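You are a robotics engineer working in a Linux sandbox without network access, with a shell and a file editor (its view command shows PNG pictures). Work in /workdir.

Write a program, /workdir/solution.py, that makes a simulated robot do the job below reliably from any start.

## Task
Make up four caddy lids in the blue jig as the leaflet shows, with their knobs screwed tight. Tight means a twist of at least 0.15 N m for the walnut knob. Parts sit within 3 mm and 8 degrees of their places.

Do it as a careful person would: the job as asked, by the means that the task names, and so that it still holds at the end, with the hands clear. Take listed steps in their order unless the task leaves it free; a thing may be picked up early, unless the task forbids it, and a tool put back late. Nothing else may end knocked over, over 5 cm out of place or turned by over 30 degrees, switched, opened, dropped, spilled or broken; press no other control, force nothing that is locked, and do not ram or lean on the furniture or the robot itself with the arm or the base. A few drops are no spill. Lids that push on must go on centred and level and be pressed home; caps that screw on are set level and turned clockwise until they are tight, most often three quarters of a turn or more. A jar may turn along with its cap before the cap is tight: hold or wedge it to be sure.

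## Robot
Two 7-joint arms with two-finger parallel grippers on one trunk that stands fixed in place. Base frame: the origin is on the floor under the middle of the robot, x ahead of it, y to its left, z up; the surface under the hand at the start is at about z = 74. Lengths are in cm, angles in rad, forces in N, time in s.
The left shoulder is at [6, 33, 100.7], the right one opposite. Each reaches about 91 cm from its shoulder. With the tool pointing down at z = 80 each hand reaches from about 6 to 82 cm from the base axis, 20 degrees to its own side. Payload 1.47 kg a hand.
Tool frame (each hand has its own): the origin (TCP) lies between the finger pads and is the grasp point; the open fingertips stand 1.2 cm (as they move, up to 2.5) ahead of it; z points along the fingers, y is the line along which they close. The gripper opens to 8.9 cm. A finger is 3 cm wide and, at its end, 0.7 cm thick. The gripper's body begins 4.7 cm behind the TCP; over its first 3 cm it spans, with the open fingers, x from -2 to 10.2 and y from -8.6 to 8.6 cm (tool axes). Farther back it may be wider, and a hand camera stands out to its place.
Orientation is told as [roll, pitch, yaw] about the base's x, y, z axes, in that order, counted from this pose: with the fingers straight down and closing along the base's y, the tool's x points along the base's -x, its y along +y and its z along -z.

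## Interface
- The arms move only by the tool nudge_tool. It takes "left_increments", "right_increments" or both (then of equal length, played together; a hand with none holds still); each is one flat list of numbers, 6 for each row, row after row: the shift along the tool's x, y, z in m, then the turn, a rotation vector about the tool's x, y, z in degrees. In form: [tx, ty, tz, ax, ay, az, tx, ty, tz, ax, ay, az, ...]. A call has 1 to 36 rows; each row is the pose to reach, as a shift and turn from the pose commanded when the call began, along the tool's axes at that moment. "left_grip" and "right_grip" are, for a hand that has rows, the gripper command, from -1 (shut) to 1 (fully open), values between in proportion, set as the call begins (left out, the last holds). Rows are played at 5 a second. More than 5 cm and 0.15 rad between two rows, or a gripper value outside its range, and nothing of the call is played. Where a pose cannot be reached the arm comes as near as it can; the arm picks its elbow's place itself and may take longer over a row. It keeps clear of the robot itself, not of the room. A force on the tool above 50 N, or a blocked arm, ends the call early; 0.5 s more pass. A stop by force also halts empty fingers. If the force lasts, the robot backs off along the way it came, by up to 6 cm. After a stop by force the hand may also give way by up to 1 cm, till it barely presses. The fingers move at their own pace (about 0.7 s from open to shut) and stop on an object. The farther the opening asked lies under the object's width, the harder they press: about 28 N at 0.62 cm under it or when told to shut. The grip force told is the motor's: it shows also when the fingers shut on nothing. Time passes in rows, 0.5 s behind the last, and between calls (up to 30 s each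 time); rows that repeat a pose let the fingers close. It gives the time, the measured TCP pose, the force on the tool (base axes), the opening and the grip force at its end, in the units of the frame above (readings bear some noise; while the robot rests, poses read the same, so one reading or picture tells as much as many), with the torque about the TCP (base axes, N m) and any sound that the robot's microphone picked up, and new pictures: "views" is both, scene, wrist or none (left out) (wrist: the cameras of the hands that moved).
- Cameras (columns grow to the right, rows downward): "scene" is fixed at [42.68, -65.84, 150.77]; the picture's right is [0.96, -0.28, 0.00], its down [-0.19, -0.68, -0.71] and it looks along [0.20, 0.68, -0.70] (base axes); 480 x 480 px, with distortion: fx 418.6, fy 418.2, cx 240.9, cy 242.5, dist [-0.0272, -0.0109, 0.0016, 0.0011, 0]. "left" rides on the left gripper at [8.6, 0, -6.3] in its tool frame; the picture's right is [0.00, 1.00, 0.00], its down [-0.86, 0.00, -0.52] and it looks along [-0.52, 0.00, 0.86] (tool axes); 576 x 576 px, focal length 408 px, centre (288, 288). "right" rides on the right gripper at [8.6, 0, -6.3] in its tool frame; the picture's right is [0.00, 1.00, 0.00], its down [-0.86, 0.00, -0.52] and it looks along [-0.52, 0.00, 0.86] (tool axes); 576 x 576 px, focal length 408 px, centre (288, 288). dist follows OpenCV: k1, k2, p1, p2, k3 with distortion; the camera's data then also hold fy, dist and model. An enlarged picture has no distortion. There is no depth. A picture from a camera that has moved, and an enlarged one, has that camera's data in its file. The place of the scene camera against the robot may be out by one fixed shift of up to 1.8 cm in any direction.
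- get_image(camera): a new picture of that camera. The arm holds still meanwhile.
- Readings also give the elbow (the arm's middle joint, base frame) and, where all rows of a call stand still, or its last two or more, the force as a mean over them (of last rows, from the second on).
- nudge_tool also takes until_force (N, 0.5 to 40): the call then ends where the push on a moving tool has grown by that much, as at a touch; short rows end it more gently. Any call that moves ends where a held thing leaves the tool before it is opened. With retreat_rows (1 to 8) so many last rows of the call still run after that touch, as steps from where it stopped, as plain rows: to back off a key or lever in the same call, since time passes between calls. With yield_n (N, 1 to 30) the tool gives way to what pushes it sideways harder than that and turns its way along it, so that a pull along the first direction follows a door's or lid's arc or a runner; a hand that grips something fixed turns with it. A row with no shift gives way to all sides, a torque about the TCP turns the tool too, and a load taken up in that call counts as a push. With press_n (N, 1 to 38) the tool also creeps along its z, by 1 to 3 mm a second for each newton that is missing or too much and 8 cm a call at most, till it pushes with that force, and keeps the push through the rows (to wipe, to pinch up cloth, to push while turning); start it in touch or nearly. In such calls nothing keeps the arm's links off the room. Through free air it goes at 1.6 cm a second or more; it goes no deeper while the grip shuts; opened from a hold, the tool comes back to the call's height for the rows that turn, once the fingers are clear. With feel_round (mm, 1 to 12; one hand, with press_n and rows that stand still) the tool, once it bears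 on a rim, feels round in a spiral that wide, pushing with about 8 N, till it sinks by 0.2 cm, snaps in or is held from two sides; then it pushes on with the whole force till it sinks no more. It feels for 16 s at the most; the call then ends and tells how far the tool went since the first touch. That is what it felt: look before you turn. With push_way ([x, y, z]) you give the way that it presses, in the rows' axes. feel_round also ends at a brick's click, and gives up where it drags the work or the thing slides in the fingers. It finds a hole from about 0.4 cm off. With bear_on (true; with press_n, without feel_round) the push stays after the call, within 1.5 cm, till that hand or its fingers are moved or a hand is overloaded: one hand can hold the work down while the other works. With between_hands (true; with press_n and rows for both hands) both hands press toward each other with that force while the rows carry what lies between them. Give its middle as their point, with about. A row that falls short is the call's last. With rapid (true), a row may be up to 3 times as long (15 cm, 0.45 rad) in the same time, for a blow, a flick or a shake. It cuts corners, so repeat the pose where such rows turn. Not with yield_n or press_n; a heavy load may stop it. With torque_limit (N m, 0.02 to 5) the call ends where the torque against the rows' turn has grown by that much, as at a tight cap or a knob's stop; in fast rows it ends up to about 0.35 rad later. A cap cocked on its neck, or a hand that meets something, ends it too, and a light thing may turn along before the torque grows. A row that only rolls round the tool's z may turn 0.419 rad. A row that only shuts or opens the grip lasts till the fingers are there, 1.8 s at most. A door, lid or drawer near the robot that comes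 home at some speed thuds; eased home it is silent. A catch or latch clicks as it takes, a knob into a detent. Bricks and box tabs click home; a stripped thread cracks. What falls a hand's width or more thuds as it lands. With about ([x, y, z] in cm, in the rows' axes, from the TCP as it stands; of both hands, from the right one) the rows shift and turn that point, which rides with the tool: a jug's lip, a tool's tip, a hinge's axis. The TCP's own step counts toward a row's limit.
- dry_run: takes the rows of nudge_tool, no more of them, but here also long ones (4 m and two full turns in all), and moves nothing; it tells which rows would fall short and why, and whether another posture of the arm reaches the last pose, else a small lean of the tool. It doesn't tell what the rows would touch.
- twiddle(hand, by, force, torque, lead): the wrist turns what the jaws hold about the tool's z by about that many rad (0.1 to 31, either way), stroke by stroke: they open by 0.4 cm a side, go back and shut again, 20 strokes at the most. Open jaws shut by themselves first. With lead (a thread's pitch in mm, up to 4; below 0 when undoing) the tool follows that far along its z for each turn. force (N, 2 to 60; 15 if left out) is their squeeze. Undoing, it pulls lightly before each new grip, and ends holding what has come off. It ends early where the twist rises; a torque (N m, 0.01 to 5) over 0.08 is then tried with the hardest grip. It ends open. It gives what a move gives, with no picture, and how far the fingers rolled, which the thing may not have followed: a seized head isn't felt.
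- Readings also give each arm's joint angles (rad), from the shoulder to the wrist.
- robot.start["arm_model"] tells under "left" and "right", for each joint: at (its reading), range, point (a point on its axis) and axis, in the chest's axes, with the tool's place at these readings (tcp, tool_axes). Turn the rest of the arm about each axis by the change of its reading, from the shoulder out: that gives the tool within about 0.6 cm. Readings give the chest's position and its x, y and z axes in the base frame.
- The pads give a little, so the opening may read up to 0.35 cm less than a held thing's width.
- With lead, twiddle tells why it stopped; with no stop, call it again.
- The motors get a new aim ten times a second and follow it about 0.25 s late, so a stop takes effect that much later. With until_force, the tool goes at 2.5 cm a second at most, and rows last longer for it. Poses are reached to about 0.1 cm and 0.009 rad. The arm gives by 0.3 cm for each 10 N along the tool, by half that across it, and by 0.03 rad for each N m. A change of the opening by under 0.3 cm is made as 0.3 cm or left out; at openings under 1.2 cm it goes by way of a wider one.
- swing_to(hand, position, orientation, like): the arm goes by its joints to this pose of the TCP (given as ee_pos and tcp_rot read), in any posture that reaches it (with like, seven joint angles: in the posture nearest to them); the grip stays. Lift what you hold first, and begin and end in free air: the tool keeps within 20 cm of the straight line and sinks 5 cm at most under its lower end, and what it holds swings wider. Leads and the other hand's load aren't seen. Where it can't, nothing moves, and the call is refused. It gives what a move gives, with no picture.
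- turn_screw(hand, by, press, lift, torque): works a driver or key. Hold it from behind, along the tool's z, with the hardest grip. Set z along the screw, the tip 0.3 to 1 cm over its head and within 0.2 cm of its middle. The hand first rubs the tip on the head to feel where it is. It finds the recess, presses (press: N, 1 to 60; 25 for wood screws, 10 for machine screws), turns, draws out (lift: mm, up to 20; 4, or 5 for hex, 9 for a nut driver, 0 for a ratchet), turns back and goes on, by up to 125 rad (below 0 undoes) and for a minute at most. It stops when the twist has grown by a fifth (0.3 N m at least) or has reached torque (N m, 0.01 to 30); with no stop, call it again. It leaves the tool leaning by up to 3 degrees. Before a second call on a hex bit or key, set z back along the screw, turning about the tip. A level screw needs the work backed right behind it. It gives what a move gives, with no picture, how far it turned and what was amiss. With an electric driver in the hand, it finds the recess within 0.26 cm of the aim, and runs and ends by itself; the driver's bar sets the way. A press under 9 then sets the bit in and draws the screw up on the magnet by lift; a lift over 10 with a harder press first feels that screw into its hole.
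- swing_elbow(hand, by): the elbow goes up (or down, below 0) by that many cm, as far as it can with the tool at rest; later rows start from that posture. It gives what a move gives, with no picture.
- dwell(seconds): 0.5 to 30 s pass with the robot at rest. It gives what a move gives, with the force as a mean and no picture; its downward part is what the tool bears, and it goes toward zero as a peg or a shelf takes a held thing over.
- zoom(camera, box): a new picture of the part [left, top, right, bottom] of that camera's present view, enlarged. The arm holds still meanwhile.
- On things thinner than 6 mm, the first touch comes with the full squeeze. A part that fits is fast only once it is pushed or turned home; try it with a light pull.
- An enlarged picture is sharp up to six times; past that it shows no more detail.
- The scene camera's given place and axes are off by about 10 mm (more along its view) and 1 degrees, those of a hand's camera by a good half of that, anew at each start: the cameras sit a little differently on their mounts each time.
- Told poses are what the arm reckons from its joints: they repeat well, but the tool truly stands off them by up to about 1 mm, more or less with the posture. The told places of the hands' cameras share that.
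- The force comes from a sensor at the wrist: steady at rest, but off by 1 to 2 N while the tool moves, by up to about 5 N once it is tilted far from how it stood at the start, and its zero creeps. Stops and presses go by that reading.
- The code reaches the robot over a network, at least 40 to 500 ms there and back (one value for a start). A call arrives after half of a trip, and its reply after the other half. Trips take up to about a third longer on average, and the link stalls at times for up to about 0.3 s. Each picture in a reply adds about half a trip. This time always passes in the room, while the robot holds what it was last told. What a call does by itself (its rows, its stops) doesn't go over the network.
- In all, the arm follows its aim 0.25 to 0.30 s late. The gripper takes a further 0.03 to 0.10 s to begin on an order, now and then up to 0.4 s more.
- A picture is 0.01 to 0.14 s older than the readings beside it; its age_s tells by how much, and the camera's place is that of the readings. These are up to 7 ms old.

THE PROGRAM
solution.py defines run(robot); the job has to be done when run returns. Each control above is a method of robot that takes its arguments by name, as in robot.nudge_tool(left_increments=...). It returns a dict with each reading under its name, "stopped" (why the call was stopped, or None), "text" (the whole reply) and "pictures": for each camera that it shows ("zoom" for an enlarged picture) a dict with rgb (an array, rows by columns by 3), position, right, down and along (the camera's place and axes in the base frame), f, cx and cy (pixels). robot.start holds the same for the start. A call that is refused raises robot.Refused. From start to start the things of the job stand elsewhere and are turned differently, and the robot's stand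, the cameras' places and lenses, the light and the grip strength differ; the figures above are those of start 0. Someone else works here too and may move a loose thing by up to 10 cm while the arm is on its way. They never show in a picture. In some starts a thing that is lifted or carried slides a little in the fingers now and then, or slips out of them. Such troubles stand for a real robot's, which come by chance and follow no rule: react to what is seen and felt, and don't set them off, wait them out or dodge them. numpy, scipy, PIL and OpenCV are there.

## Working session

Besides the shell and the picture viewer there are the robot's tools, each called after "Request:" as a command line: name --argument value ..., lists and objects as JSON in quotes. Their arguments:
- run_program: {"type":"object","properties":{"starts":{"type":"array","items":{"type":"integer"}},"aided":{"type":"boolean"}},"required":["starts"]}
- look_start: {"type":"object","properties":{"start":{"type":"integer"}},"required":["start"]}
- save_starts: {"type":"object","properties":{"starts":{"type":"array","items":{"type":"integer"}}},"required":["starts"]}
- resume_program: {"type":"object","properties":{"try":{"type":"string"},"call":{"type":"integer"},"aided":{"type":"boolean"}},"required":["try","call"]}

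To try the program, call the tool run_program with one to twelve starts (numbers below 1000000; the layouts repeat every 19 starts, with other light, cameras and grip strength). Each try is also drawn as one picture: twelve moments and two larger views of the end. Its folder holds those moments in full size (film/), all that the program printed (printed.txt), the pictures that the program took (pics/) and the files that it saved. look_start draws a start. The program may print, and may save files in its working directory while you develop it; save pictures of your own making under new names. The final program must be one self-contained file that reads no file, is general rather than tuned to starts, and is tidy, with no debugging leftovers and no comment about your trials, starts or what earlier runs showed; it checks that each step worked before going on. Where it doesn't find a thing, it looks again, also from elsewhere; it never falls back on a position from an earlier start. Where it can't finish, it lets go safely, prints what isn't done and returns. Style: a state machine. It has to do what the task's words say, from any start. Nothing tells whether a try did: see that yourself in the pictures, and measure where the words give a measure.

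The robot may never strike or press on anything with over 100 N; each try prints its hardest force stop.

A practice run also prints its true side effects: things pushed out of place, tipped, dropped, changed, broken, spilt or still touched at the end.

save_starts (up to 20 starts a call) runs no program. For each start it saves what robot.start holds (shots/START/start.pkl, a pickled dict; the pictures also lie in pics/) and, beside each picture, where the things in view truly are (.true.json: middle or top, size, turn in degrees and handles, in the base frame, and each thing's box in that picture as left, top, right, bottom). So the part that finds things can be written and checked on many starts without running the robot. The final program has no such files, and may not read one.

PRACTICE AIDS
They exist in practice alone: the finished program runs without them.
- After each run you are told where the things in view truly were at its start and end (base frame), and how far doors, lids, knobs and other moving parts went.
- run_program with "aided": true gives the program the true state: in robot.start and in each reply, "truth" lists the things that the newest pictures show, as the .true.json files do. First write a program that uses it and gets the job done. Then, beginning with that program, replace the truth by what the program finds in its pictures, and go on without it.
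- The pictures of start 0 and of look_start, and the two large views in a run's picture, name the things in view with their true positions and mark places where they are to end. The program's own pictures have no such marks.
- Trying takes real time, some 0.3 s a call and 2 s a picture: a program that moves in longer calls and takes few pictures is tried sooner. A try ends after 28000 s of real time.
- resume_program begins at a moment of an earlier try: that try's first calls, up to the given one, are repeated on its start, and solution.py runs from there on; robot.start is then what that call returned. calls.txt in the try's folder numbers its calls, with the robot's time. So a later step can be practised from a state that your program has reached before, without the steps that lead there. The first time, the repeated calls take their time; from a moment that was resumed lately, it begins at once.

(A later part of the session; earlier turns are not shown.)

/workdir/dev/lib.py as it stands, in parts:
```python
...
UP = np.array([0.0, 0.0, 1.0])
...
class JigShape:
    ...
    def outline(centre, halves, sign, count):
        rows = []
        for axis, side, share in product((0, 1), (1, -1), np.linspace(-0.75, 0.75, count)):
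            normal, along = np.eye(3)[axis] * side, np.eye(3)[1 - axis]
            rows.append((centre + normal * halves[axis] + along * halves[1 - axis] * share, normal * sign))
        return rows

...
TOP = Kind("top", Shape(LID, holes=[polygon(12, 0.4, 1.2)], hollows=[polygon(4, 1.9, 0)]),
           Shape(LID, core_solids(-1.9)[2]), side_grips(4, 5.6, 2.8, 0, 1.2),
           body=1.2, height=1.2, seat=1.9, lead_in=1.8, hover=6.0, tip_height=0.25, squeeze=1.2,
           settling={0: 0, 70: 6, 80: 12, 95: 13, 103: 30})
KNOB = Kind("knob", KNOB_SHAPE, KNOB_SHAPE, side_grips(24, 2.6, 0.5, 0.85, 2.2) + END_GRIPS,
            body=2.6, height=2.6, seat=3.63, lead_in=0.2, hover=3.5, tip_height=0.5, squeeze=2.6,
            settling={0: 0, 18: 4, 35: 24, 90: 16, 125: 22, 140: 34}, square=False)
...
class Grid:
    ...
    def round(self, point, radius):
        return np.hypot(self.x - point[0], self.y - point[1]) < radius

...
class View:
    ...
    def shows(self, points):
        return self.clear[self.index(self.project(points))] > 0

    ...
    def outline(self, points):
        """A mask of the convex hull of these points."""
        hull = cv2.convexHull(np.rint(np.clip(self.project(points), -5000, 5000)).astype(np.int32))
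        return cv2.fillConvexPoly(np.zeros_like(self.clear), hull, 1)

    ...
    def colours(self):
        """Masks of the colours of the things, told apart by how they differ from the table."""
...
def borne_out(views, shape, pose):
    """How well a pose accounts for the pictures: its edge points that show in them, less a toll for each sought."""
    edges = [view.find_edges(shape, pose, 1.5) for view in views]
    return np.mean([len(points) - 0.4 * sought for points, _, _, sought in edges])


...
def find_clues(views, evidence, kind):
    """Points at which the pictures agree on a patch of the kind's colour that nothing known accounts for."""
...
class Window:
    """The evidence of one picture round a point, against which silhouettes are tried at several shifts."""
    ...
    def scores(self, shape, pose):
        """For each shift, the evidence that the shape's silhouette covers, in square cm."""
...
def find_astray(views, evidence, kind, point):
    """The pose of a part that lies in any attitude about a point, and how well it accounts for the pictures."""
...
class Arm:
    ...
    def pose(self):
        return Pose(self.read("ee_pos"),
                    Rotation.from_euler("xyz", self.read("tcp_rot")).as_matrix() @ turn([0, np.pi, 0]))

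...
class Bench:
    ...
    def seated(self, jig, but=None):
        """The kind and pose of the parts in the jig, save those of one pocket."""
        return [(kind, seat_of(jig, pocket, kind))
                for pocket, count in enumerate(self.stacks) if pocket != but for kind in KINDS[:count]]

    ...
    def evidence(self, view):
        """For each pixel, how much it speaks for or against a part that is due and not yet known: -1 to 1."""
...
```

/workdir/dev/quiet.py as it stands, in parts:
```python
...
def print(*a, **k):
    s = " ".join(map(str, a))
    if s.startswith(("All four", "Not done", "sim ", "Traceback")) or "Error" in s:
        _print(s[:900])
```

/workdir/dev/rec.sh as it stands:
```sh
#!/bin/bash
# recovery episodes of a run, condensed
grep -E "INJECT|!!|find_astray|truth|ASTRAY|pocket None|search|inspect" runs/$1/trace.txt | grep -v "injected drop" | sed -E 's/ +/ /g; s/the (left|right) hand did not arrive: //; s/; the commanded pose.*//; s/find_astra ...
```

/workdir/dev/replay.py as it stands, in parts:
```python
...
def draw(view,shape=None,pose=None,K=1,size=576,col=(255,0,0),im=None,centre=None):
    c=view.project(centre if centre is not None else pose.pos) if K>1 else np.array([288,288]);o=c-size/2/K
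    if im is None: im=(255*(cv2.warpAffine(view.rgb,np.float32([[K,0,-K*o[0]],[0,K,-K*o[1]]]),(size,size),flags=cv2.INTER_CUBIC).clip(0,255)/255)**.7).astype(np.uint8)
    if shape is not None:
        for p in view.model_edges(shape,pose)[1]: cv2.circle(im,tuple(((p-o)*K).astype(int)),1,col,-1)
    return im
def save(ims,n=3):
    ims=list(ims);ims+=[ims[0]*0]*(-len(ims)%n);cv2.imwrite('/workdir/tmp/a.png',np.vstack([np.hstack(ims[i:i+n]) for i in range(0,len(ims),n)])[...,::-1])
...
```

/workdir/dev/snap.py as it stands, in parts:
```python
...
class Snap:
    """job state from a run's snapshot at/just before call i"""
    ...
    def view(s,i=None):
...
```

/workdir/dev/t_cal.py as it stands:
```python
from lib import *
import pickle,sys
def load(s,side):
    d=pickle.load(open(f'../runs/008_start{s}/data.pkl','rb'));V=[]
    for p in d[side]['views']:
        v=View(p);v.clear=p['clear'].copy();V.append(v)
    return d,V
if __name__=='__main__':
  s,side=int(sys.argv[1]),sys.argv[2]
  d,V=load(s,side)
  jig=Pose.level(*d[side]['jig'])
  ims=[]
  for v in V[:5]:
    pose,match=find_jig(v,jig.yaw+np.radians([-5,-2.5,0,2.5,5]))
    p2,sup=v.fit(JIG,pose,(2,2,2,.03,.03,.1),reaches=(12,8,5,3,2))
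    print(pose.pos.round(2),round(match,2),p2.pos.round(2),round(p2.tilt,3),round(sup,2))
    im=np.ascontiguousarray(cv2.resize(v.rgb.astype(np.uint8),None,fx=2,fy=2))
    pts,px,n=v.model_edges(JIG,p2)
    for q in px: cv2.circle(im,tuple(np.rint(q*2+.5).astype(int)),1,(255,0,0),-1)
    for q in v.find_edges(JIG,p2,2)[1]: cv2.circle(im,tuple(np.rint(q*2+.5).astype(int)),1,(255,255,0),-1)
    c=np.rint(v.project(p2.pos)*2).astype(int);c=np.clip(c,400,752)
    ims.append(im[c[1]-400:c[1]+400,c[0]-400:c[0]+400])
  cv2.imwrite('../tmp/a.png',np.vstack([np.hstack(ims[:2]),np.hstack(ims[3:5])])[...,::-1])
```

```bash
cd /workdir && for r in 10 11 14 18 4; do echo "== $r"; dev/rec.sh 013_start$r 130 | grep -vE "inspect \[|INJECT plain" | head -48; done | cut -c1-125
```

```text
== 10
    fit [64.7 1.64 75.58] tilt 0 merit 1.62
 truth [64.6, 1.7, 77.3] tilt 0
 181 #94-94 choose core ASTRAY [64.7 1.64 75.58] right cost 2.0 pitch 0 swing 121>128 pocket None 
    fit [46.19 -2.1 73.92] tilt 0 merit 1.87
 truth [46.2, -2.0, 75.8] tilt 0
 truth [58.2, -3.8, 76.6] tilt 0
    fit [42.33 -2.41 76.84] tilt 137 merit 1.25
 truth [43.0, -1.2, 75.5] tilt 136
 301 #156-156 choose core ASTRAY [42.33 -2.41 76.84] left cost 8.7 pitch 0 swing 283>212 pocket None 
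    fit [45.24 8.73 73.93] tilt 0 merit 1.95
 truth [45.3, 8.7, 75.8] tilt 0
    fit [62.85 18.68 75.52] tilt 0 merit 0.96
 truth [62.9, 18.6, 75.7] tilt 0
 500 #252-252 choose seal ASTRAY [62.85 18.68 75.52] left cost 3.7 pitch 0 swing 115>117 pocket None 
    fit [51.56 19.34 74.01] tilt 0 merit 0.96
    fit [51.87 19.33 75.55] tilt 26 merit 0.00
 truth [51.6, 19.3, 74.2] tilt 0
    fit [70.93 19.85 75.54] tilt 0 merit 0.94
 truth [70.9, 19.8, 75.7] tilt 0
 598 #301-301 choose seal ASTRAY [70.93 19.85 75.54] left cost 3.9 pitch 0 swing 111>92 pocket None 
    fit [66.05 40.79 74.09] tilt 2 merit 0.92
 truth [66.0, 40.8, 74.2] tilt 0
    fit [ 57.81 -13.4 74.49] tilt 8 merit 1.39
 832 #414-414 choose top ASTRAY [ 57.81 -13.4 74.49] right cost 2.9 pitch 0 swing 315>307 pocket None 
    fit [ 73.22 -18.43 74.02] tilt 0 merit 1.45
 truth [73.2, -18.4, 74.6] tilt 0
    fit [ 69.09 -14.52 74.05] tilt 1 merit 1.46
 truth [69.1, -14.5, 74.6] tilt 0
 truth [67.9, -3.7, 77.3] tilt 0
    fit [ 57.13 -12.59 76.62] tilt 179 merit 1.25
    fit [ 57.13 -12.59 76.62] tilt 179 merit 1.26
 1252 #608-608 choose knob ASTRAY [ 57.13 -12.59 76.62] right cost 28.2 pitch 0 swing 306>299 pocket None cpu 9
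    fit [ 60.95 -18.59 75.31] tilt 91 merit 0.90
 truth [60.6, -19.8, 75.3] tilt 90
 1314 #634-634 choose knob ASTRAY [ 60.95 -18.59 75.31] right cost 6.8 pitch 0 swing 298>232 pocket None 
    fit [ 64.43 -27.46 74.03] tilt 2 merit 1.00
 truth [64.4, -27.4, 75.3] tilt 0
    fit [ 48.04 -20.78 76.65] tilt 177 merit 1.16
 1572 #759-759 choose knob ASTRAY [ 48.04 -20.78 76.65] right cost 27.7 pitch 0 swing 300>291 pocket None cpu 9
    fit [ 53.67 -27.74 75.31] tilt 90 merit 0.65
 truth [53.2, -28.9, 75.3] tilt 90
 1630 #785-785 choose knob ASTRAY [ 53.67 -27.74 75.31] right cost 7.1 pitch 0 swing 291>209 pocket None 
    fit [ 64.22 -22.03 74.04] tilt 2 merit 0.94
 truth [64.2, -22.1, 75.3] tilt 0
== 11
    fit [53.49 -0.11 73.94] tilt 0 merit 1.90
 truth [53.6, -0.1, 75.8] tilt 0
 INJECT nasty core [52.4 -6. 84.99]
 truth [53.6, -0.1, 75.8] tilt 0
    fit [64.17 -0.37 77.18] tilt 146 merit 1.13
 truth [63.8, -1.3, 75.6] tilt 145
 truth [53.6, -0.1, 75.8] tilt 0
 143 #116-116 choose core ASTRAY [64.17 -0.37 77.18] right cost 13.8 pitch 0 swing 132>41 pocket None 
    fit [ 76. -39.2 73.93] tilt 0 merit 1.87
 truth [76.0, -39.3, 75.8] tilt 0
 INJECT nasty seal [65.84 1.77 83.43]
    fit [67.89 0.43 74.98] tilt 17 merit 0.89
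 truth [60.2, 4.8, 75.7] tilt 0
 truth [68.0, 0.4, 75.2] tilt 17
 346 #236-236 choose seal ASTRAY [67.89 0.43 74.98] right cost 6.8 pitch 0 swing 148>124 pocket None 
 !! take the seal is not in the right hand
    fit [67.95 0.49 74.99] tilt 17 merit 0.92
 truth [68.0, 0.4, 75.2] tilt 17
 383 #257-257 choose seal ASTRAY [67.95 0.49 74.99] right cost 7.1 pitch 0 swing 327>304 pocket None 
 !! take the seal is not in the right hand
    fit [67.76 0.61 74.98] tilt 17 merit 0.93
 truth [67.8, 0.5, 75.2] tilt 17
 422 #279-279 choose seal ASTRAY [67.76 0.61 74.98] right cost 9.6 pitch 0 swing 147>120 pocket None 
    fit [ 66.02 -32.65 74.01] tilt 0 merit 0.93
 truth [66.0, -32.7, 74.2] tilt 0
 truth [62.8, -9.2, 76.4] tilt 0
    fit [62.4 -2.68 74.94] tilt 8 merit 0.74
 truth [62.5, -2.6, 75.3] tilt 11
 truth [62.8, -9.2, 76.4] tilt 0
 533 #356-356 choose seal ASTRAY [62.4 -2.68 74.94] left cost 5.4 pitch 0 swing 135>138 pocket None 
    fit [46.6 4.96 74.02] tilt 0 merit 0.94
 truth [46.7, 4.9, 74.2] tilt 0
    fit [ 55.34 -20.91 76.41] tilt 20 merit 1.32
 702 #458-458 choose top ASTRAY [ 55.34 -20.91 76.41] right cost 3.1 pitch 0 swing 236>225 pocket None 
    fit [ 44.33 -31.01 74.02] tilt 0 merit 1.48
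 truth [44.4, -31.0, 74.6] tilt 0
 INJECT nasty top [ 56.2 -33.68 84.55]
    fit [ 56.83 -27.55 75.77] tilt 172 merit 1.61
 truth [56.8, -27.5, 75.1] tilt 172
 truth [55.7, -36.1, 74.6] tilt 0
 793 #516-516 choose top ASTRAY [ 56.83 -27.55 75.77] left cost 17.8 pitch 0 swing 176>43 pocket None 
    fit [43.73 4.57 74.13] tilt 2 merit 1.47
 truth [43.9, 4.6, 74.6] tilt 0
 INJECT nasty knob [54.66 -9.68 85.57]
    fit [58.28 -8.87 78.17] tilt 179 merit 1.26
 truth [58.3, -8.9, 76.8] tilt 180
 1020 #642-642 choose knob ASTRAY [58.28 -8.87 78.17] left cost 29.1 pitch 0 swing 39>41 pocket None cpu 7
    fit [44.23 -1.06 75.28] tilt 89 merit 1.07
== 14
    fit [43.98 12.73 73.92] tilt 0 merit 1.85
    fit [43.98 12.73 73.92] tilt 0 merit 1.85
 truth [43.9, 12.7, 75.8] tilt 0
 INJECT nasty core [39.76 17.64 84.94]
    fit [42.27 16.23 75.2 ] tilt 35 merit 1.62
 truth [44.0, 12.6, 75.8] tilt 0
 truth [42.0, 17.2, 76.7] tilt 35
 166 #123-123 choose core ASTRAY [42.27 16.23 75.2 ] left cost 3.7 pitch 0 swing 129>145 pocket None 
    fit [33.7 10.14 73.93] tilt 0 merit 1.92
 truth [33.7, 10.1, 75.8] tilt 0
 INJECT nasty seal [52.46 8.93 83.65]
    fit [55.03 11.09 75.39] tilt 24 merit 0.66
 truth [54.9, 10.9, 75.6] tilt 24
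 truth [58.8, 14.1, 75.7] tilt 0
 328 #227-227 choose seal ASTRAY [55.03 11.09 75.39] left cost 5.1 pitch 0 swing 62>72 pocket None 
    fit [39.16 10.47 74.02] tilt 0 merit 0.98
    fit [39.16 10.47 74.02] tilt 0 merit 0.97
 truth [39.2, 10.4, 74.2] tilt 0
    fit [58.92 22.46 75.38] tilt 1 merit 0.87
 truth [58.9, 22.4, 75.7] tilt 0
 truth [58.8, 14.1, 75.7] tilt 0
 404 #279-279 choose seal ASTRAY [58.92 22.46 75.38] left cost 5.3 pitch 0 swing 279>275 pocket None 
    fit [71.56 24.86 74.06] tilt 1 merit 0.97
 truth [71.5, 24.9, 74.2] tilt 0
 !! approach the arm fell short
 !! approach the arm fell short
    fit [ 51.58 -47.16 74.01] tilt 0 merit 1.44
 truth [51.6, -47.1, 74.6] tilt 0
 INJECT nasty top [ 47.2 -27.36 84.01]
    fit [ 51.12 -24.01 74. ] tilt 0 merit 1.43
 truth [51.2, -24.0, 74.6] tilt 0
 752 #503-506 search [3, 3, 3, 3] [0, 0, 0, 3]  
 754 #506-509 search [3, 3, 3, 3] [0, 0, 0, 4]  
 INJECT nasty knob [ 41.25 -29.6 86.55]
 !! inspect the right hand cannot get there
    fit [ 32.87 -30.86 76.61] tilt 180 merit 1.18
 906 #607-607 choose knob ASTRAY [ 32.87 -30.86 76.61] right cost 29.0 pitch 0 swing 288>287 pocket None cpu 9
    fit [ 47.63 -30.97 75.28] tilt 89 merit 0.97
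 truth [47.3, -32.2, 75.3] tilt 90
 955 #636-636 choose knob ASTRAY [ 47.63 -30.97 75.28] right cost 6.8 pitch 0 swing 284>196 pocket None 
    fit [ 55.24 -32.84 74.04] tilt 3 merit 1.00
 truth [55.3, -32.7, 75.3] tilt 0
    fit [ 53.05 -27.37 74.03] tilt 2 merit 1.05
 1131 #745-745 choose knob [ 73.67 -46.82 73.99] right cost 7.5 pitch 0 swing 318>323 pocket None cpu 12
 1147 #748-748 choose knob [63.08 -5.08 73.99] left cost 6.0 pitch 0 swing 33>43 pocket None cpu 12
    fit [63.26 -4.89 74.06] tilt 4 merit 1.00
 truth [63.2, -5.1, 75.3] tilt 0
 truth [57.8, -4.2, 79.2] tilt 0
== 18
    fit [55.62 5.96 74.73] tilt 22 merit 1.81
 115 #76-76 choose core ASTRAY [55.62 5.96 74.73] right cost 4.3 pitch 0 swing 290>291 pocket None 
    fit [40.69 -5.86 73.93] tilt 0 merit 1.85
 truth [40.7, -5.9, 75.8] tilt 0
 INJECT nasty core [50.07 6.58 85.26]
    fit [51.84 5.75 74.85] tilt 20 merit 1.87
 truth [52.1, 5.1, 76.6] tilt 20
 318 #180-180 choose core ASTRAY [51.84 5.75 74.85] right cost 4.3 pitch 0 swing 314>313 pocket None 
    fit [40.85 -5.81 73.93] tilt 0 merit 1.90
 truth [40.9, -5.9, 75.8] tilt 0
    fit [53.21 -2.93 76.85] tilt 18 merit 0.91
 truth [53.2, -2.9, 77.0] tilt 18
 503 #289-289 choose seal ASTRAY [53.21 -2.93 76.85] right cost 4.6 pitch 0 swing 127>133 pocket None 
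    fit [40.73 -5.7 74.01] tilt 0 merit 0.84
 truth [40.7, -5.8, 74.2] tilt 0
    fit [ 52.07 -10.4 76.45] tilt 21 merit 0.95
 truth [52.0, -10.4, 76.7] tilt 21
 608 #351-351 choose seal ASTRAY [ 52.07 -10.4 76.45] right cost 3.9 pitch 0 swing 107>119 pocket None 
    fit [40.81 -5.82 74.02] tilt 0 merit 0.95
 truth [40.8, -5.9, 74.2] tilt 0
    fit [ 55.44 -44.14 74.03] tilt 1 merit 1.47
    fit [ 55.44 -44.14 74.02] tilt 0 merit 1.47
 truth [63.4, -35.4, 74.6] tilt 0
 truth [55.4, -44.2, 74.6] tilt 0
 INJECT nasty top [ 54.4 -24.12 85.1 ]
    fit [ 60.51 -21.39 74.64] tilt 11 merit 1.43
 truth [60.5, -21.6, 75.2] tilt 11
 958 #531-531 choose top ASTRAY [ 60.51 -21.39 74.64] right cost 3.5 pitch 0 swing 113>102 pocket None 
    fit [ 51.52 -32.79 74. ] tilt 0 merit 1.48
 truth [51.5, -32.9, 74.6] tilt 0
    fit [ 72.01 -21.46 74.01] tilt 1 merit 1.21
    fit [ 72.01 -21.46 74.01] tilt 1 merit 1.21
 truth [72.0, -21.5, 75.3] tilt 0
 INJECT nasty knob [ 54.54 -15.72 86.53]
    fit [ 58.85 -14.14 76.82] tilt 89 merit 0.90
 truth [53.2, -13.8, 79.2] tilt 0
 truth [58.7, -12.9, 76.8] tilt 90
 1279 #696-696 choose knob ASTRAY [ 58.85 -14.14 76.82] right cost 22.4 pitch 0 swing 196>90 pocket None 
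    fit [ 60.27 -27.74 75.29] tilt 90 merit 0.81
 truth [58.9, -27.9, 75.3] tilt 90
 1330 #722-722 choose knob ASTRAY [ 60.27 -27.74 75.29] right cost 7.7 pitch 0 swing 181>54 pocket None 
    fit [ 53.51 -34.75 74.03] tilt 2 merit 1.01
 truth [53.4, -34.8, 75.3] tilt 0
== 4
    fit [67.98 20.52 73.93] tilt 0 merit 1.79
 INJECT nasty core [53.03 13.58 86.26]
    fit [46.36 1.69 74.84] tilt 24 merit 1.75
 truth [47.2, 1.9, 76.6] tilt 25
 156 #115-115 choose core ASTRAY [46.36 1.69 74.84] left cost 4.0 pitch 0 swing 223>185 pocket None 
    fit [75.12 -5.72 73.93] tilt 0 merit 1.89
 truth [75.2, -5.6, 75.8] tilt 0
 !! take the core is not in the left hand
 truth [75.6, 6.5, 75.8] tilt 0
 INJECT nasty seal [62.23 9.12 84.69]
    fit [66.49 11.69 75.49] tilt 36 merit 0.83
 truth [66.7, 11.8, 75.7] tilt 36
 388 #257-257 choose seal ASTRAY [66.49 11.69 75.49] left cost 5.8 pitch 0 swing 199>191 pocket None 
    fit [73.2 19.41 74.01] tilt 0 merit 0.93
    fit [75.65 19.59 76.82] tilt 89 merit -0.00
    fit [73.21 19.41 74.02] tilt 0 merit 0.93
 truth [73.3, 19.5, 74.2] tilt 0
 INJECT nasty seal [69.28 12.49 84.28]
    fit [68.22 18.61 83.82] tilt 71 merit -0.00
 489 #309-312 search [1, 1, 1, 1] [0, 4, 4, 4]  
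    fit [79.46 9.27 75.36] tilt 32 merit 0.92
 truth [79.4, 9.4, 75.6] tilt 148
 577 #372-372 choose seal ASTRAY [79.46 9.27 75.36] left cost 4.9 pitch 0 swing 199>251 pocket None 
    fit [73.3 21.25 74.02] tilt 0 merit 0.97
    fit [73.3 21.24 74. ] tilt 0 merit 0.97
    fit [45.19 3.93 74.03] tilt 0 merit 1.49
 INJECT nasty top [57.86 -6.25 85.37]
    fit [ 65.73 -10. 75.22] tilt 180 merit 1.58
 770 #486-486 choose top ASTRAY [ 65.73 -10. 75.22] right cost 18.5 pitch 0 swing 110>44 pocket None 
    fit [ 62.04 -20.75 74.03] tilt 1 merit 1.45
 872 #542-542 choose top [45.26 4.05 73.92] left cost 8.7 pitch 0 swing 227>212 pocket None 
    fit [40.92 19.4 74.03] tilt 0 merit 1.46
    fit [46. 10.39 74.04] tilt 2 merit 1.04
 truth [46.1, 10.5, 75.3] tilt 0
```

```bash
cd /workdir && grep -n -B2 -A3 '!!' runs/013_start14/trace.txt | grep -v inject | grep -A3 -B2 -E "fell short|cannot get" | cut -c1-170; grep -B3 -A4 "core is not in" runs/013_start4/trace.txt | cut -c1-170; grep -B2 -A2 "fell short" runs/012_start1/trace.txt | cut -c1-170;  cat runs/01[0-3]*/trace.txt | grep '!!' | grep -v injected | sed -E 's/(left|right)/X/' | cut -c1-110 | sort | uniq -c | sort -rn
```

```text
149-   559 #372-375 release  
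150-   559 #375-375 choose top [ 40.68 -40.67  73.98] right cost 0.0 pitch 0 swing 164>200 pocket 1 
151:   !! approach the left hand did not arrive: the arm fell short
152-   566 #375-377 approach [ 40.68 -40.67  73.98] 
153-   566 #377-377 recover  
154-   566 #377-377 choose top [ 40.68 -40.67  73.98] right cost 0.0 pitch 0 swing 254>299 pocket 0 
155:   !! approach the right hand did not arrive: the arm fell short
156-   574 #377-381 approach [ 40.68 -40.67  73.98] 
157-   577 #381-383 recover  
158-   577 #383-383 choose top [ 40.68 -40.67  73.98] right cost 0.0 pitch 0 swing 74>119 pocket 0 
--
241-   872 #573-573 recover  
242-   884 #573-585 inspect [4, 3, 3, 3] [0, 0, 0, 2] leads [[33.0, -30.7, 75.5], [35.1, -30.4, 77.5]] 
243:   !! inspect the right hand cannot get there
244-   893 #585-595 inspect [4, 3, 3, 3] [0, 0, 0, 2] leads [[35.1, -30.4, 77.5]] 
245-   893 #595-595 recover  
246-           find_astray at [ 32.7 -31.   74.5] -> [ 32.87 -30.86  76.61] tilt 180 merit 1.18
   234 #153-156 release  
   234 #156-156 choose core [73.49 13.51 74.11] left cost 0.5 pitch 0 swing 315>296 pocket 2 
   239 #156-159 approach [73.48 13.43 74.09] 
   !! take the core is not in the left hand
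   245 #159-162 take w 2.81 f 0.1 held None 
   248 #162-164 recover  
   260 #164-176 inspect [0, 1, 0, 0] [3, 4, 4, 4] leads [] 
           truth [75.6, 6.5, 75.8] tilt 0
   376 #173-176 release  
   376 #176-176 choose top [ 65.58 -18.6   73.98] right cost 0.1 pitch 0 swing 231>217 pocket 2 
   !! approach the left hand did not arrive: the arm fell short
   383 #176-178 approach [ 65.58 -18.6   73.98] 
   383 #178-178 recover  
      7    !! retry the knob does not go in
      5    !! approach the X hand did not arrive: the arm fell short
      4    !! take the core is not in the X hand
      4    !! carry the X hand did not arrive: the arm fell short
      3    !! take the top is not in the X hand
      3    !! take the knob is not in the X hand
      2    !! take the seal is not in the X hand
      2    !! carry the top is not in the X hand
      1    !! search the X hand did not arrive: the arm fell short
      1    !! retry the top does not go in
      1    !! inspect the X hand cannot get there
      1    !! insert the core is not in the X hand
      1    !! finish the X hand did not arrive: the arm fell short
      1    !! carry the X hand did not arrive: stopped in row 9 (left hand): the held thing left the tool; the command
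      1    !! carry the X hand did not arrive: stopped in row 8 (right hand): the held thing left the tool; the comman
      1    !! carry the X hand did not arrive: stopped in row 6 (left hand): the held thing left the tool; the command
      1    !! carry the X hand did not arrive: stopped in row 4 (right hand): the held thing left the tool; the comman
      1    !! carry the X hand did not arrive: stopped in row 17 (right hand): the held thing left the tool; the comma
      1    !! carry the X hand did not arrive: stopped in row 14 (left hand): the held thing left the tool; the comman
      1    !! carry the X hand did not arrive: stopped in row 13 (left hand): the held thing left the tool; the comman
      1    !! align the core does not lie properly in the fingers
```

```bash
cd /workdir && cat > tmp/q.py <<'E'
from snap import *
def show(run,a,b):
    st,log=pickle.load(open(f'/workdir/runs/{run}/log.pkl','rb'))
    print(run)
    for i in range(a,b):
        n,k,r=log[i]
        if isinstance(r,str): print(i,n,r[:100]);continue
        if n=='dry_run': print(i,n,r['text'][:30],r['text'][30:][-130:]);continue
        if n=='get_image': continue
        s='left' if any('left' in str(a) for a in (*k,k.get('hand'),k.get('camera'))) else 'right'
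        print(i,n,s,r[s+'_ee_pos'],np.degrees(r[s+'_tcp_rot']).round(),r[s+'_joint angles'],r[s+'_elbow'],r['text'][:150].split('\n')[0])
show('013_start14',373,382);show('013_start14',583,595);show('012_start1',174,180)
E
OMP_NUM_THREADS=1 PYTHONPATH=dev:$PYTHONPATH python tmp/q.py 2>&1 | cut -c1-330 | head -60; grep -B3 -A1 "fell short" runs/01[1-3]*/trace.txt | grep -B3 -A1 -E "carry the|finish the|search the"| cut -c1-170
```

```text
013_start14
373 nudge_tool left [57.95, -13.8, 86.09] [  0.  -0. 180.] [0.81, 0.995, -0.173, 0.85, 0.157, 1.312, 0.672] [25.48, 13.79, 112.3] time_s: 559.3
375 dry_run every row is in reach 
376 nudge_tool left [35.71, 49.82, 100.13] [-0. -0. 70.] [0.431, -0.677, -0.752, 2.36, -0.459, 1.333, -2.009] [-6.49, 42.71, 125.89] time_s: 565.6
377 dry_run every row is in reach 
378 nudge_tool left [35.93, 50.07, 100.04] [ 0.  0. 70.] [0.44, -0.66, -0.766, 2.347, -0.454, 1.333, -2.018] [-5.99, 42.7, 126.21] time_s: 568.1
379 dry_run every row is in reach 
380 nudge_tool right [40.47, -41.08, 84.95] [ -0.   0. 101.] [0.803, 1.456, -1.772, 2.236, -1.785, -1.653, 3.061] [29.8, -15.71, 105.1] time_s: 574.1
381 nudge_tool right [40.47, -41.09, 84.95] [ -0.   0. 101.] [0.803, 1.454, -1.77, 2.236, -1.785, -1.653, 3.061] [29.8, -15.71, 105.19] time_s: 575.3
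013_start14
583 nudge_tool right [42.08, -28.91, 87.35] [  0.   6. -29.] [1.798, -1.655, -1.216, 2.36, -1.271, 1.876, -1.566] [17.4, -60.49, 100.1] time_s: 883.7
585 dry_run every row is in reach 
586 nudge_tool right [32.01, -30.2, 87.32] [  0.   6. -30.] [1.503, -1.691, -1.14, 2.679, -1.129, 1.864, -1.522] [8.71, -62.59, 99.4] time_s: 886.2
588 dry_run every row is in reach 
589 nudge_tool right [33.33, -29.68, 87.29] [   0.    6. -110.] [1.339, -1.525, -1.145, 2.759, -1.134, 1.588, -0.229] [3.9, -62.5, 104.21] time_s: 889.1
591 dry_run right hand would fall short: r w 9: joint 2, 4 at its end (1 is at the shoulder); short by 0.6 cm and 0.14 rad; another posture of the arm reaches the last pose)
592 nudge_tool right [33.34, -29.6, 97.02] [   0.    6. -110.] [1.433, -1.445, -0.86, 2.573, -0.866, 1.721, -0.218] [5.99, -61.91, 107.81] time_s: 890.4
593 swing_to right [29.37, -31.03, 96.96] [   0.   29. -175.] [0.084, -1.546, 0.002, 3.1, 0.0, 1.087, 0.002] [-23.11, -35.39, 106.69] time_s: 892.7
594 dry_run right hand would fall short: r ow 2: joint 2, 4 at its end (1 is at the shoulder); short by 1.5 cm and 0.0 rad; another posture of the arm reaches the last pose)
012_start1
174 nudge_tool left [67.05, -3.53, 86.06] [  1.   6. 179.] [0.585, 0.915, -0.063, 1.011, 0.01, 1.122, 0.531] [28.21, 18.7, 114.4] time_s: 376.0
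176 dry_run every row is in reach 
177 nudge_tool left [36.04, 49.76, 100.38] [ 0. -0. 70.] [0.052, -0.515, -0.464, 2.363, -0.243, 1.255, -2.206] [-4.18, 35.9, 128.51] time_s: 383.4
178 dry_run every row is in reach 
179 nudge_tool left [36.0, 50.1, 99.98] [-0.  0. 70.] [0.051, -0.511, -0.48, 2.368, -0.241, 1.241, -2.22] [-4.11, 35.9, 128.51] time_s: 386.7
runs/013_start17/trace.txt-  1919 #1099-1112 tighten {2: 0.192, 1: 0.204, 3: 0.192} 
runs/013_start17/trace.txt-           find_seated knob [ 0.04  0.01 -0.07] [ 0.59 -1.3  -0.  ] 0.79
runs/013_start17/trace.txt-  1922 #1112-1115 release  
runs/013_start17/trace.txt:   !! search the left hand did not arrive: the arm fell short
runs/013_start17/trace.txt-  1927 #1115-1117 search [3, 4, 4, 4] [0, 0, 0, 0] leads [] 
```

```bash
cd /workdir && cat > tmp/q.py <<'E'
import pickle,glob,numpy as np
np.set_printoptions(suppress=True,linewidth=200,precision=2)
for run in sorted(glob.glob('runs/01[1-3]*')):
    try: st,log=pickle.load(open(run+'/log.pkl','rb'))
    except Exception: continue
    out=run[5:]
    for s in ('left','right'):
        R=[(i,r) for i,(n,k,r) in enumerate(log) if not isinstance(r,str) and s+'_elbow' in r]
        q=np.array([r[s+'_joint angles'] for i,r in R]);e=np.array([r[s+'_elbow'] for i,r in R])
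        fl=np.where(q[:,5]<0.1)[0]
        out+=f' | {s[0]} ez {e[:,2].min():.0f} q3 {np.abs(q[:,2]).max():.1f} q5 {np.abs(q[:,4]).max():.1f} q6 {q[:,5].min():.1f} flip {len(fl)} {R[fl[0]][0] if len(fl) else ""}'
    print(out,'swings',sum(n=='swing_to' for n,k,r in log))
E
python tmp/q.py
```

```text
011_start0 | l ez 106 q3 2.2 q5 0.9 q6 0.3 flip 0  | r ez 96 q3 1.3 q5 2.6 q6 -0.0 flip 4 401 swings 2
011_start5 | l ez 109 q3 0.8 q5 0.5 q6 0.4 flip 0  | r ez 110 q3 1.4 q5 1.1 q6 0.0 flip 1 518 swings 5
012_start1 | l ez 108 q3 0.7 q5 0.5 q6 0.4 flip 0  | r ez 110 q3 1.3 q5 0.9 q6 0.2 flip 0  swings 5
012_start2 | l ez 111 q3 0.6 q5 0.4 q6 0.6 flip 0  | r ez 106 q3 0.8 q5 0.6 q6 0.0 flip 1 514 swings 4
012_start23 | l ez 110 q3 1.2 q5 1.0 q6 0.0 flip 7 399 | r ez 110 q3 0.8 q5 0.6 q6 0.1 flip 0  swings 9
012_start3 | l ez 111 q3 0.9 q5 0.7 q6 0.2 flip 0  | r ez 109 q3 1.2 q5 0.7 q6 0.1 flip 1 216 swings 6
012_start6 | l ez 110 q3 2.7 q5 1.1 q6 0.0 flip 2 104 | r ez 110 q3 0.9 q5 0.7 q6 0.1 flip 1 308 swings 7
012_start7 | l ez 108 q3 2.5 q5 1.0 q6 0.0 flip 1 122 | r ez 108 q3 1.3 q5 0.9 q6 0.1 flip 0  swings 6
012_start8 | l ez 114 q3 0.8 q5 0.5 q6 0.5 flip 0  | r ez 105 q3 2.2 q5 2.8 q6 -0.9 flip 21 262 swings 6
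012_start9 | l ez 117 q3 0.6 q5 0.7 q6 0.1 flip 0  | r ez 108 q3 1.3 q5 0.9 q6 0.0 flip 2 364 swings 5
013_start10 | l ez 104 q3 1.2 q5 2.2 q6 0.0 flip 2 176 | r ez 107 q3 2.8 q5 2.2 q6 -0.0 flip 6 115 swings 8
013_start11 | l ez 109 q3 2.7 q5 1.7 q6 -0.7 flip 14 220 | r ez 106 q3 2.1 q5 2.4 q6 -1.5 flip 35 73 swings 15
013_start13 | l ez 106 q3 2.7 q5 3.1 q6 -1.1 flip 15 62 | r ez 108 q3 2.7 q5 3.1 q6 -0.5 flip 9 393 swings 12
013_start14 | l ez 109 q3 2.2 q5 2.0 q6 -1.5 flip 11 71 | r ez 90 q3 2.8 q5 3.1 q6 -1.7 flip 126 214 swings 19
013_start16 | l ez 108 q3 2.2 q5 2.9 q6 -1.0 flip 22 86 | r ez 103 q3 0.9 q5 2.7 q6 -0.6 flip 36 639 swings 31
013_start17 | l ez 108 q3 1.8 q5 2.8 q6 -1.2 flip 14 86 | r ez 109 q3 2.1 q5 3.1 q6 -1.2 flip 56 352 swings 15
013_start18 | l ez 107 q3 2.2 q5 1.3 q6 -0.4 flip 4 164 | r ez 110 q3 3.0 q5 2.6 q6 -1.4 flip 35 99 swings 13
013_start4 | l ez 108 q3 2.4 q5 2.3 q6 -1.3 flip 20 86 | r ez 103 q3 1.3 q5 3.1 q6 0.1 flip 0  swings 11
```

```bash
cd /workdir && grep -H "find_astray" runs/01[1-3]*/trace.txt | awk '{m=$NF; if (m+0<0.82) print}' | sed -E 's/ +/ /g; s/runs\///; s/\/trace.txt//' | cut -c1-130; cat tmp/ed.py; tail -5 runs/013_start16/calls.txt | cut -c1-150; grep -n "^ *64[2-5]" runs/013_start16/calls.txt | cut -c1-150
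```

```text
011_start0: find_astray at [ 64.2 -13. 75.5] -> [ 64.19 -13.14 74.17] tilt 4 merit 0.53
011_start5: find_astray at [ 64.2 -25.6 75.5] -> [ 64.32 -25.56 74.06] tilt 1 merit 0.48
012_start23: find_astray at [ 69.9 -13. 75.5] -> [ 69.71 -12.96 76.7 ] tilt 179 merit 0.38
012_start23: find_astray at [ 69.6 -13. 75.5] -> [ 69.74 -13. 76.71] tilt 180 merit 0.36
012_start23: find_astray at [ 69.9 -13. 75.5] -> [ 69.73 -13. 76.72] tilt 179 merit 0.34
012_start23: find_astray at [54.3 28.4 74.5] -> [54. 29.98 74.85] tilt 96 merit 0.46
012_start23: find_astray at [53.4 28.7 74.5] -> [52.31 29.01 73.57] tilt 40 merit 0.33
012_start23: find_astray at [52.5 24.2 75.5] -> [53.55 23.99 73.54] tilt 52 merit 0.19
012_start23: find_astray at [53.4 28.4 74.5] -> [54.32 27.14 74.85] tilt 87 merit -0.10
012_start23: find_astray at [51. 24.8 74.5] -> [50.78 23.72 74.92] tilt 102 merit -0.11
012_start23: find_astray at [60. 37.1 74.5] -> [61.47 37.01 73.8 ] tilt 44 merit 0.43
012_start23: find_astray at [62.4 36.8 74.5] -> [61.72 36.98 73.81] tilt 49 merit 0.43
012_start23: find_astray at [62.4 36.8 74.5] -> [62.65 36.96 73.67] tilt 46 merit 0.62
012_start23: find_astray at [60.3 37.1 74.5] -> [62.62 36.96 73.69] tilt 45 merit 0.61
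012_start6: find_astray at [ 56.7 -13.3 76.5] -> [ 56.43 -13.36 73.98] tilt 2 merit 0.51
012_start9: find_astray at [31.8 -2.2 77.5] -> [29.96 -2.1 74.06] tilt 3 merit 0.53
013_start10: find_astray at [55.2 21.2 74.5] -> [51.87 19.33 75.55] tilt 26 merit 0.00
013_start10: find_astray at [ 53.1 -28.9 74.5] -> [ 53.67 -27.74 75.31] tilt 90 merit 0.65
013_start11: find_astray at [62.1 -1.3 74.5] -> [62.4 -2.68 74.94] tilt 8 merit 0.74
013_start13: find_astray at [ 63.3 -36.4 75.5] -> [ 63.59 -35.13 75.28] tilt 89 merit 0.68
013_start14: find_astray at [54.9 11. 75.5] -> [55.03 11.09 75.39] tilt 24 merit 0.66
013_start14: find_astray at [ 74.1 -46.9 75.5] -> [ 74.07 -47.06 74.09] tilt 6 merit 0.73
013_start14: find_astray at [ 72.3 -45.7 78.5] -> [ 74.04 -47.06 74.08] tilt 6 merit 0.74
013_start16: find_astray at [66.6 14.3 76.5] -> [66.91 14.77 75.62] tilt 16 merit 0.67
013_start17: find_astray at [57.3 20.3 74.5] -> [55.74 19.86 76.86] tilt 92 merit 0.00
013_start17: find_astray at [ 60.9 -11.5 77.5] -> [ 61.35 -14.83 75.29] tilt 90 merit 0.66
013_start18: find_astray at [ 58.8 -27.7 75.5] -> [ 60.27 -27.74 75.29] tilt 90 merit 0.81
013_start4: find_astray at [77.4 19.7 74.5] -> [75.65 19.59 76.82] tilt 89 merit -0.00
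013_start4: find_astray at [71.4 17.6 79.5] -> [68.22 18.61 83.82] tilt 71 merit -0.00
def sub(f,a,b,n=1):
    f='/workdir/src/'+f if '/' not in f else f
    s=open(f).read(); assert a in s,(f,a); open(f,'w').write(s.replace(a,b) if n==0 else s.replace(a,b,n))
def between(f,a,b,new):
    f='/workdir/src/'+f if '/' not in f else f
    s=open(f).read(); i=s.index(a); j=s.index(b,i+1) if b else len(s); open(f,'w').write(s[:i]+new+s[j:])
700 954.5 s nudge_tool
701 955.7 s nudge_tool
702 957.6 s nudge_tool
703 957.7 s dry_run
704 963.4 s nudge_tool
642:642 912.1 s nudge_tool
643:643 913.3 s nudge_tool
644:644 915.5 s nudge_tool
645:645 915.6 s dry_run
```

```bash
cd /workdir && grep -A1 -E "merit 0.6[568]" runs/013_start1[037]/trace.txt | grep inspect | cut -c1-100; cat dev/replay.py | head -40
```

```text
runs/013_start10/trace.txt-  1630 #773-785 inspect [3, 4, 3, 4] [0, 0, 0, 2] leads [] 
runs/013_start13/trace.txt-   968 #603-615 inspect [3, 3, 3, 3] [0, 0, 0, 4] leads [] 
runs/013_start17/trace.txt-  1304 #743-755 inspect [3, 3, 4, 3] [0, 0, 0, 3] leads [] 
from lib import *
import pickle,time,sys
np.set_printoptions(suppress=True,linewidth=200,precision=2)
class Replay:
    """job rebuilt from a run's pictures up to the end of the survey; view(i) = next picture at/after call i"""
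    Refused=KeyError
    def __init__(s,run,survey=True):
        s.start,s.log=pickle.load(open(f'/workdir/runs/{run}/log.pkl','rb'));s.i=0
        s.job=job=Job(s);s.arms={a.side:a for a in job.arms}
        def view_of(arm,*a,**k):
            job.busy=arm;return s.view(s.i)
        job.view_of=view_of
        if survey:
            st=job.locate_jig()
            while st==job.calibrate: st=st()
    def get_image(s,camera):
        r=s.log[s.i-1][2];return dict(r,pictures={c:dict(p,rgb=cv2.imdecode(p['rgb'],1)) for c,p in r['pictures'].items()})
    def view(s,i):
        while s.log[i][0]!='get_image': i+=1
        s.i=i+1;s.arm=arm=s.arms[s.log[i][1]['camera']]
        j=i-1
        while j>=0 and (s.log[j][0] in('get_image','dry_run') or isinstance(s.log[j][2],str)): j-=1
        arm.reply=s.log[j][2] if j>=0 else s.start;arm.aim=arm.pose
        return arm.look()
    def truth(s,i=None): return s.log[(i or s.i)-1][2].get('truth')
def draw(view,shape=None,pose=None,K=1,size=576,col=(255,0,0),im=None,centre=None):
    c=view.project(centre if centre is not None else pose.pos) if K>1 else np.array([288,288]);o=c-size/2/K
    if im is None: im=(255*(cv2.warpAffine(view.rgb,np.float32([[K,0,-K*o[0]],[0,K,-K*o[1]]]),(size,size),flags=cv2.INTER_CUBIC).clip(0,255)/255)**.7).astype(np.uint8)
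    if shape is not None:
        for p in view.model_edges(shape,pose)[1]: cv2.circle(im,tuple(((p-o)*K).astype(int)),1,col,-1)
    return im
def save(ims,n=3):
    ims=list(ims);ims+=[ims[0]*0]*(-len(ims)%n);cv2.imwrite('/workdir/tmp/a.png',np.vstack([np.hstack(ims[i:i+n]) for i in range(0,len(ims),n)])[...,::-1])
def benchmap(b):
    im=np.dstack([b.bare*120,b.low*120,((b.from_leaflet==0)|(b.from_others==0))*255]).astype(np.uint8)
    for p in b.loose: cv2.circle(im,tuple(np.rint((p.pose.pos[:2]-GRID.corner)/.3).astype(int)[::-1]),int(p.kind.width/.6),(255,255,255),1)
    return im[::-1,::-1]
```

```bash
cd /workdir && cat > tmp/q.py <<'E'
from snap import *
ims=[]
for run,i in (('013_start10',773),('013_start13',603)):
    s=Snap(run,i,'inspect');point=s.job.leads[0]
    views=[s.view() for _ in range(4)];ev=[s.bench.evidence(v) for v in views]
    clue=find_clues(views,ev,KNOB)[0];pose,m=find_astray(views,ev,KNOB,clue)
    cov=[float(Window(v,e,pose@KNOB.middle,np.zeros((1,3))).scores(KNOB.shape,pose)[0])/2.6**2 for v,e in zip(views,ev)]
    print(run,m,np.round(cov,2),borne_out(views,KNOB.shape,pose)/60)
    for v in views: ims.append(draw(v,KNOB.shape,pose,K=3,size=300,centre=pose@KNOB.middle))
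    for v,e in zip(views,ev):
        v.rgb=np.dstack([(e+1)*127]*3);ims.append(draw(v,KNOB.shape,pose,K=3,size=300,centre=pose@KNOB.middle))
save(ims,4)
E
OMP_NUM_THREADS=1 PYTHONPATH=dev:$PYTHONPATH python tmp/q.py 2>&1 | tail
```

```text
013_start10 0.6455399707953136 [0.3  0.17 0.18 0.21] 0.4433333333333333
013_start13 0.6773627607027689 [0.34 0.09 0.17 0.28] 0.4591666666666666
```

View /workdir/tmp/a.png

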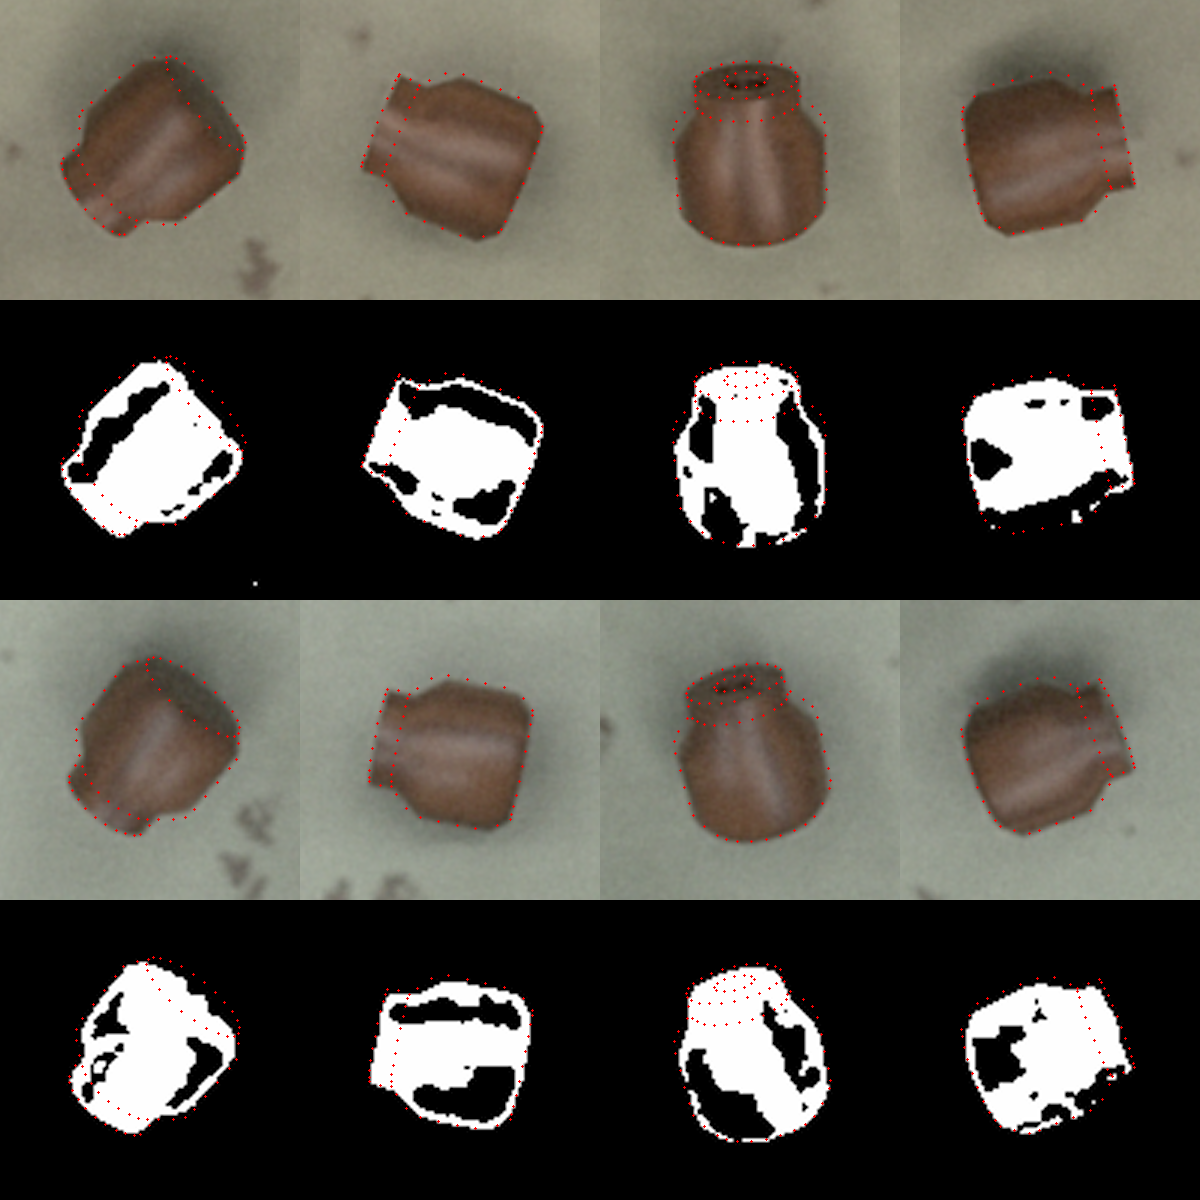

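```bash
cd /workdir && cat > tmp/q.py <<'E'
from snap import *
pc=lambda a:np.percentile(a,[1,10,50,90,99]).round(2)
for run,i in (('013_start10',773),('013_start13',603),('013_start17',743)):
    s=Snap(run,i,'inspect');point=s.job.leads[0]
    views=[s.view() for _ in range(4)];ev=[s.bench.evidence(v) for v in views]
    clue=find_clues(views,ev,KNOB)[0];pose,m=find_astray(views,ev,KNOB,clue)
    H=[];T=[]
    for v in views:
        t=v.tones-v.bench;tb=v.colours['table'];t[...,2]-=np.median(t[...,2][tb])
        o=cv2.erode(v.outline(pose@KNOB.shape.solids[1].rings.reshape(-1,3)),np.ones((5,5)))>0
        H.append(t[o&~v.colours['knob']])
        o=np.zeros_like(v.clear)
        for k,p in s.bench.seated(s.bench.jig):
            if k is TOP and v.shows(p@k.shape.corners).all(): o|=cv2.erode(v.outline(p@k.shape.corners),np.ones((5,5)))
        for k,p in s.bench.seated(s.bench.jig):
            if k is KNOB: o&=1-v.outline(p@(k.shape.corners*1.3-UP*.9))
        T.append(t[o>0])
    for n,A in (('holes',H),('top',T)):
        A=np.concatenate(A)
        if len(A): print(run,n,len(A),'r',pc(A[:,0]),'b',pc(A[:,1]),'l',pc(A[:,2]),'r+b',pc(A[:,0]+A[:,1]))
E
OMP_NUM_THREADS=1 PYTHONPATH=dev:$PYTHONPATH python tmp/q.py 2>&1 | tail; cat dev/t_col.py
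```

```text
013_start10 holes 2145 r [0.07 0.31 0.37 0.39 0.41] b [-0.23 -0.2  -0.17 -0.12 -0.04] l [-1.16 -1.04 -0.94 -0.8  -0.65] r+b [0.02 0.14 0.19 0.23 0.26]
013_start13 holes 2078 r [0.08 0.31 0.37 0.41 0.43] b [-0.22 -0.2  -0.16 -0.11 -0.04] l [-1.09 -1.03 -0.89 -0.76 -0.57] r+b [0.02 0.14 0.21 0.24 0.26]
013_start17 holes 2323 r [0.07 0.28 0.38 0.41 0.42] b [-0.22 -0.2  -0.17 -0.1  -0.02] l [-1.1  -1.01 -0.86 -0.72 -0.51] r+b [0.04 0.14 0.21 0.24 0.26]
013_start17 top 94394 r [-0.08  0.22  0.23  0.25  0.25] b [-0.28 -0.26 -0.23 -0.17  0.37] l [-0.78 -0.09  0.2   0.27  0.31] r+b [-0.03 -0.02  0.01  0.05  0.28]
from t_cal import *
M=pickle.load(open('mounts.pkl','rb'))
def views(s,side):
    d,V=load(s,side);x=M[s,side];jig=Pose.level([x[6],x[7],74.8+x[8]],x[9])
    for v in V: v.camera=v.told.nudged(x[:6])
    T=[]
    for v in V[:5]:
        t,seen=v.from_above(v.tones,TABLE)
        l=np.abs((jig.inverse()@np.dstack([GRID.x,GRID.y,GRID.x*0]))[...,:2])
        ring=(l<np.add(JIG.PLATE,8)).all(2)&~(l<np.add(JIG.PLATE,1.5)).all(2)
        T.append(t[ring&seen])
    b=np.median(np.concatenate(T),0)
    for v in V: v.bench=b
    return d,V,jig
if __name__=='__main__':
  rows=[]
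  for s in map(int,sys.argv[1:]):
    a=[];b=[]
    for side,ks in(('left',(6,5)),('right',(5,6))):
        d,V,jig=views(s,side);print(s,side,V[0].bench.round(2))
        for k in ks:
            v=V[k];im=np.zeros((576,576,3),np.uint8)
            for n,c in dict(table=(60,90,60),core=(255,0,255),seal=(255,255,255),top=(255,200,0),knob=(255,0,0),jig=(0,0,255)).items(): im[v.colours[n]]=c
            im[v.clear==0]//=3
            a.append(v.rgb.astype(np.uint8)[::-1,::-1]);b.append(im[::-1,::-1])
    rows+=[np.hstack(a),np.hstack(b)]
  cv2.imwrite('../tmp/a.png',cv2.resize(np.vstack(rows),None,fx=.8,fy=.8,interpolation=cv2.INTER_AREA)[...,::-1])
```

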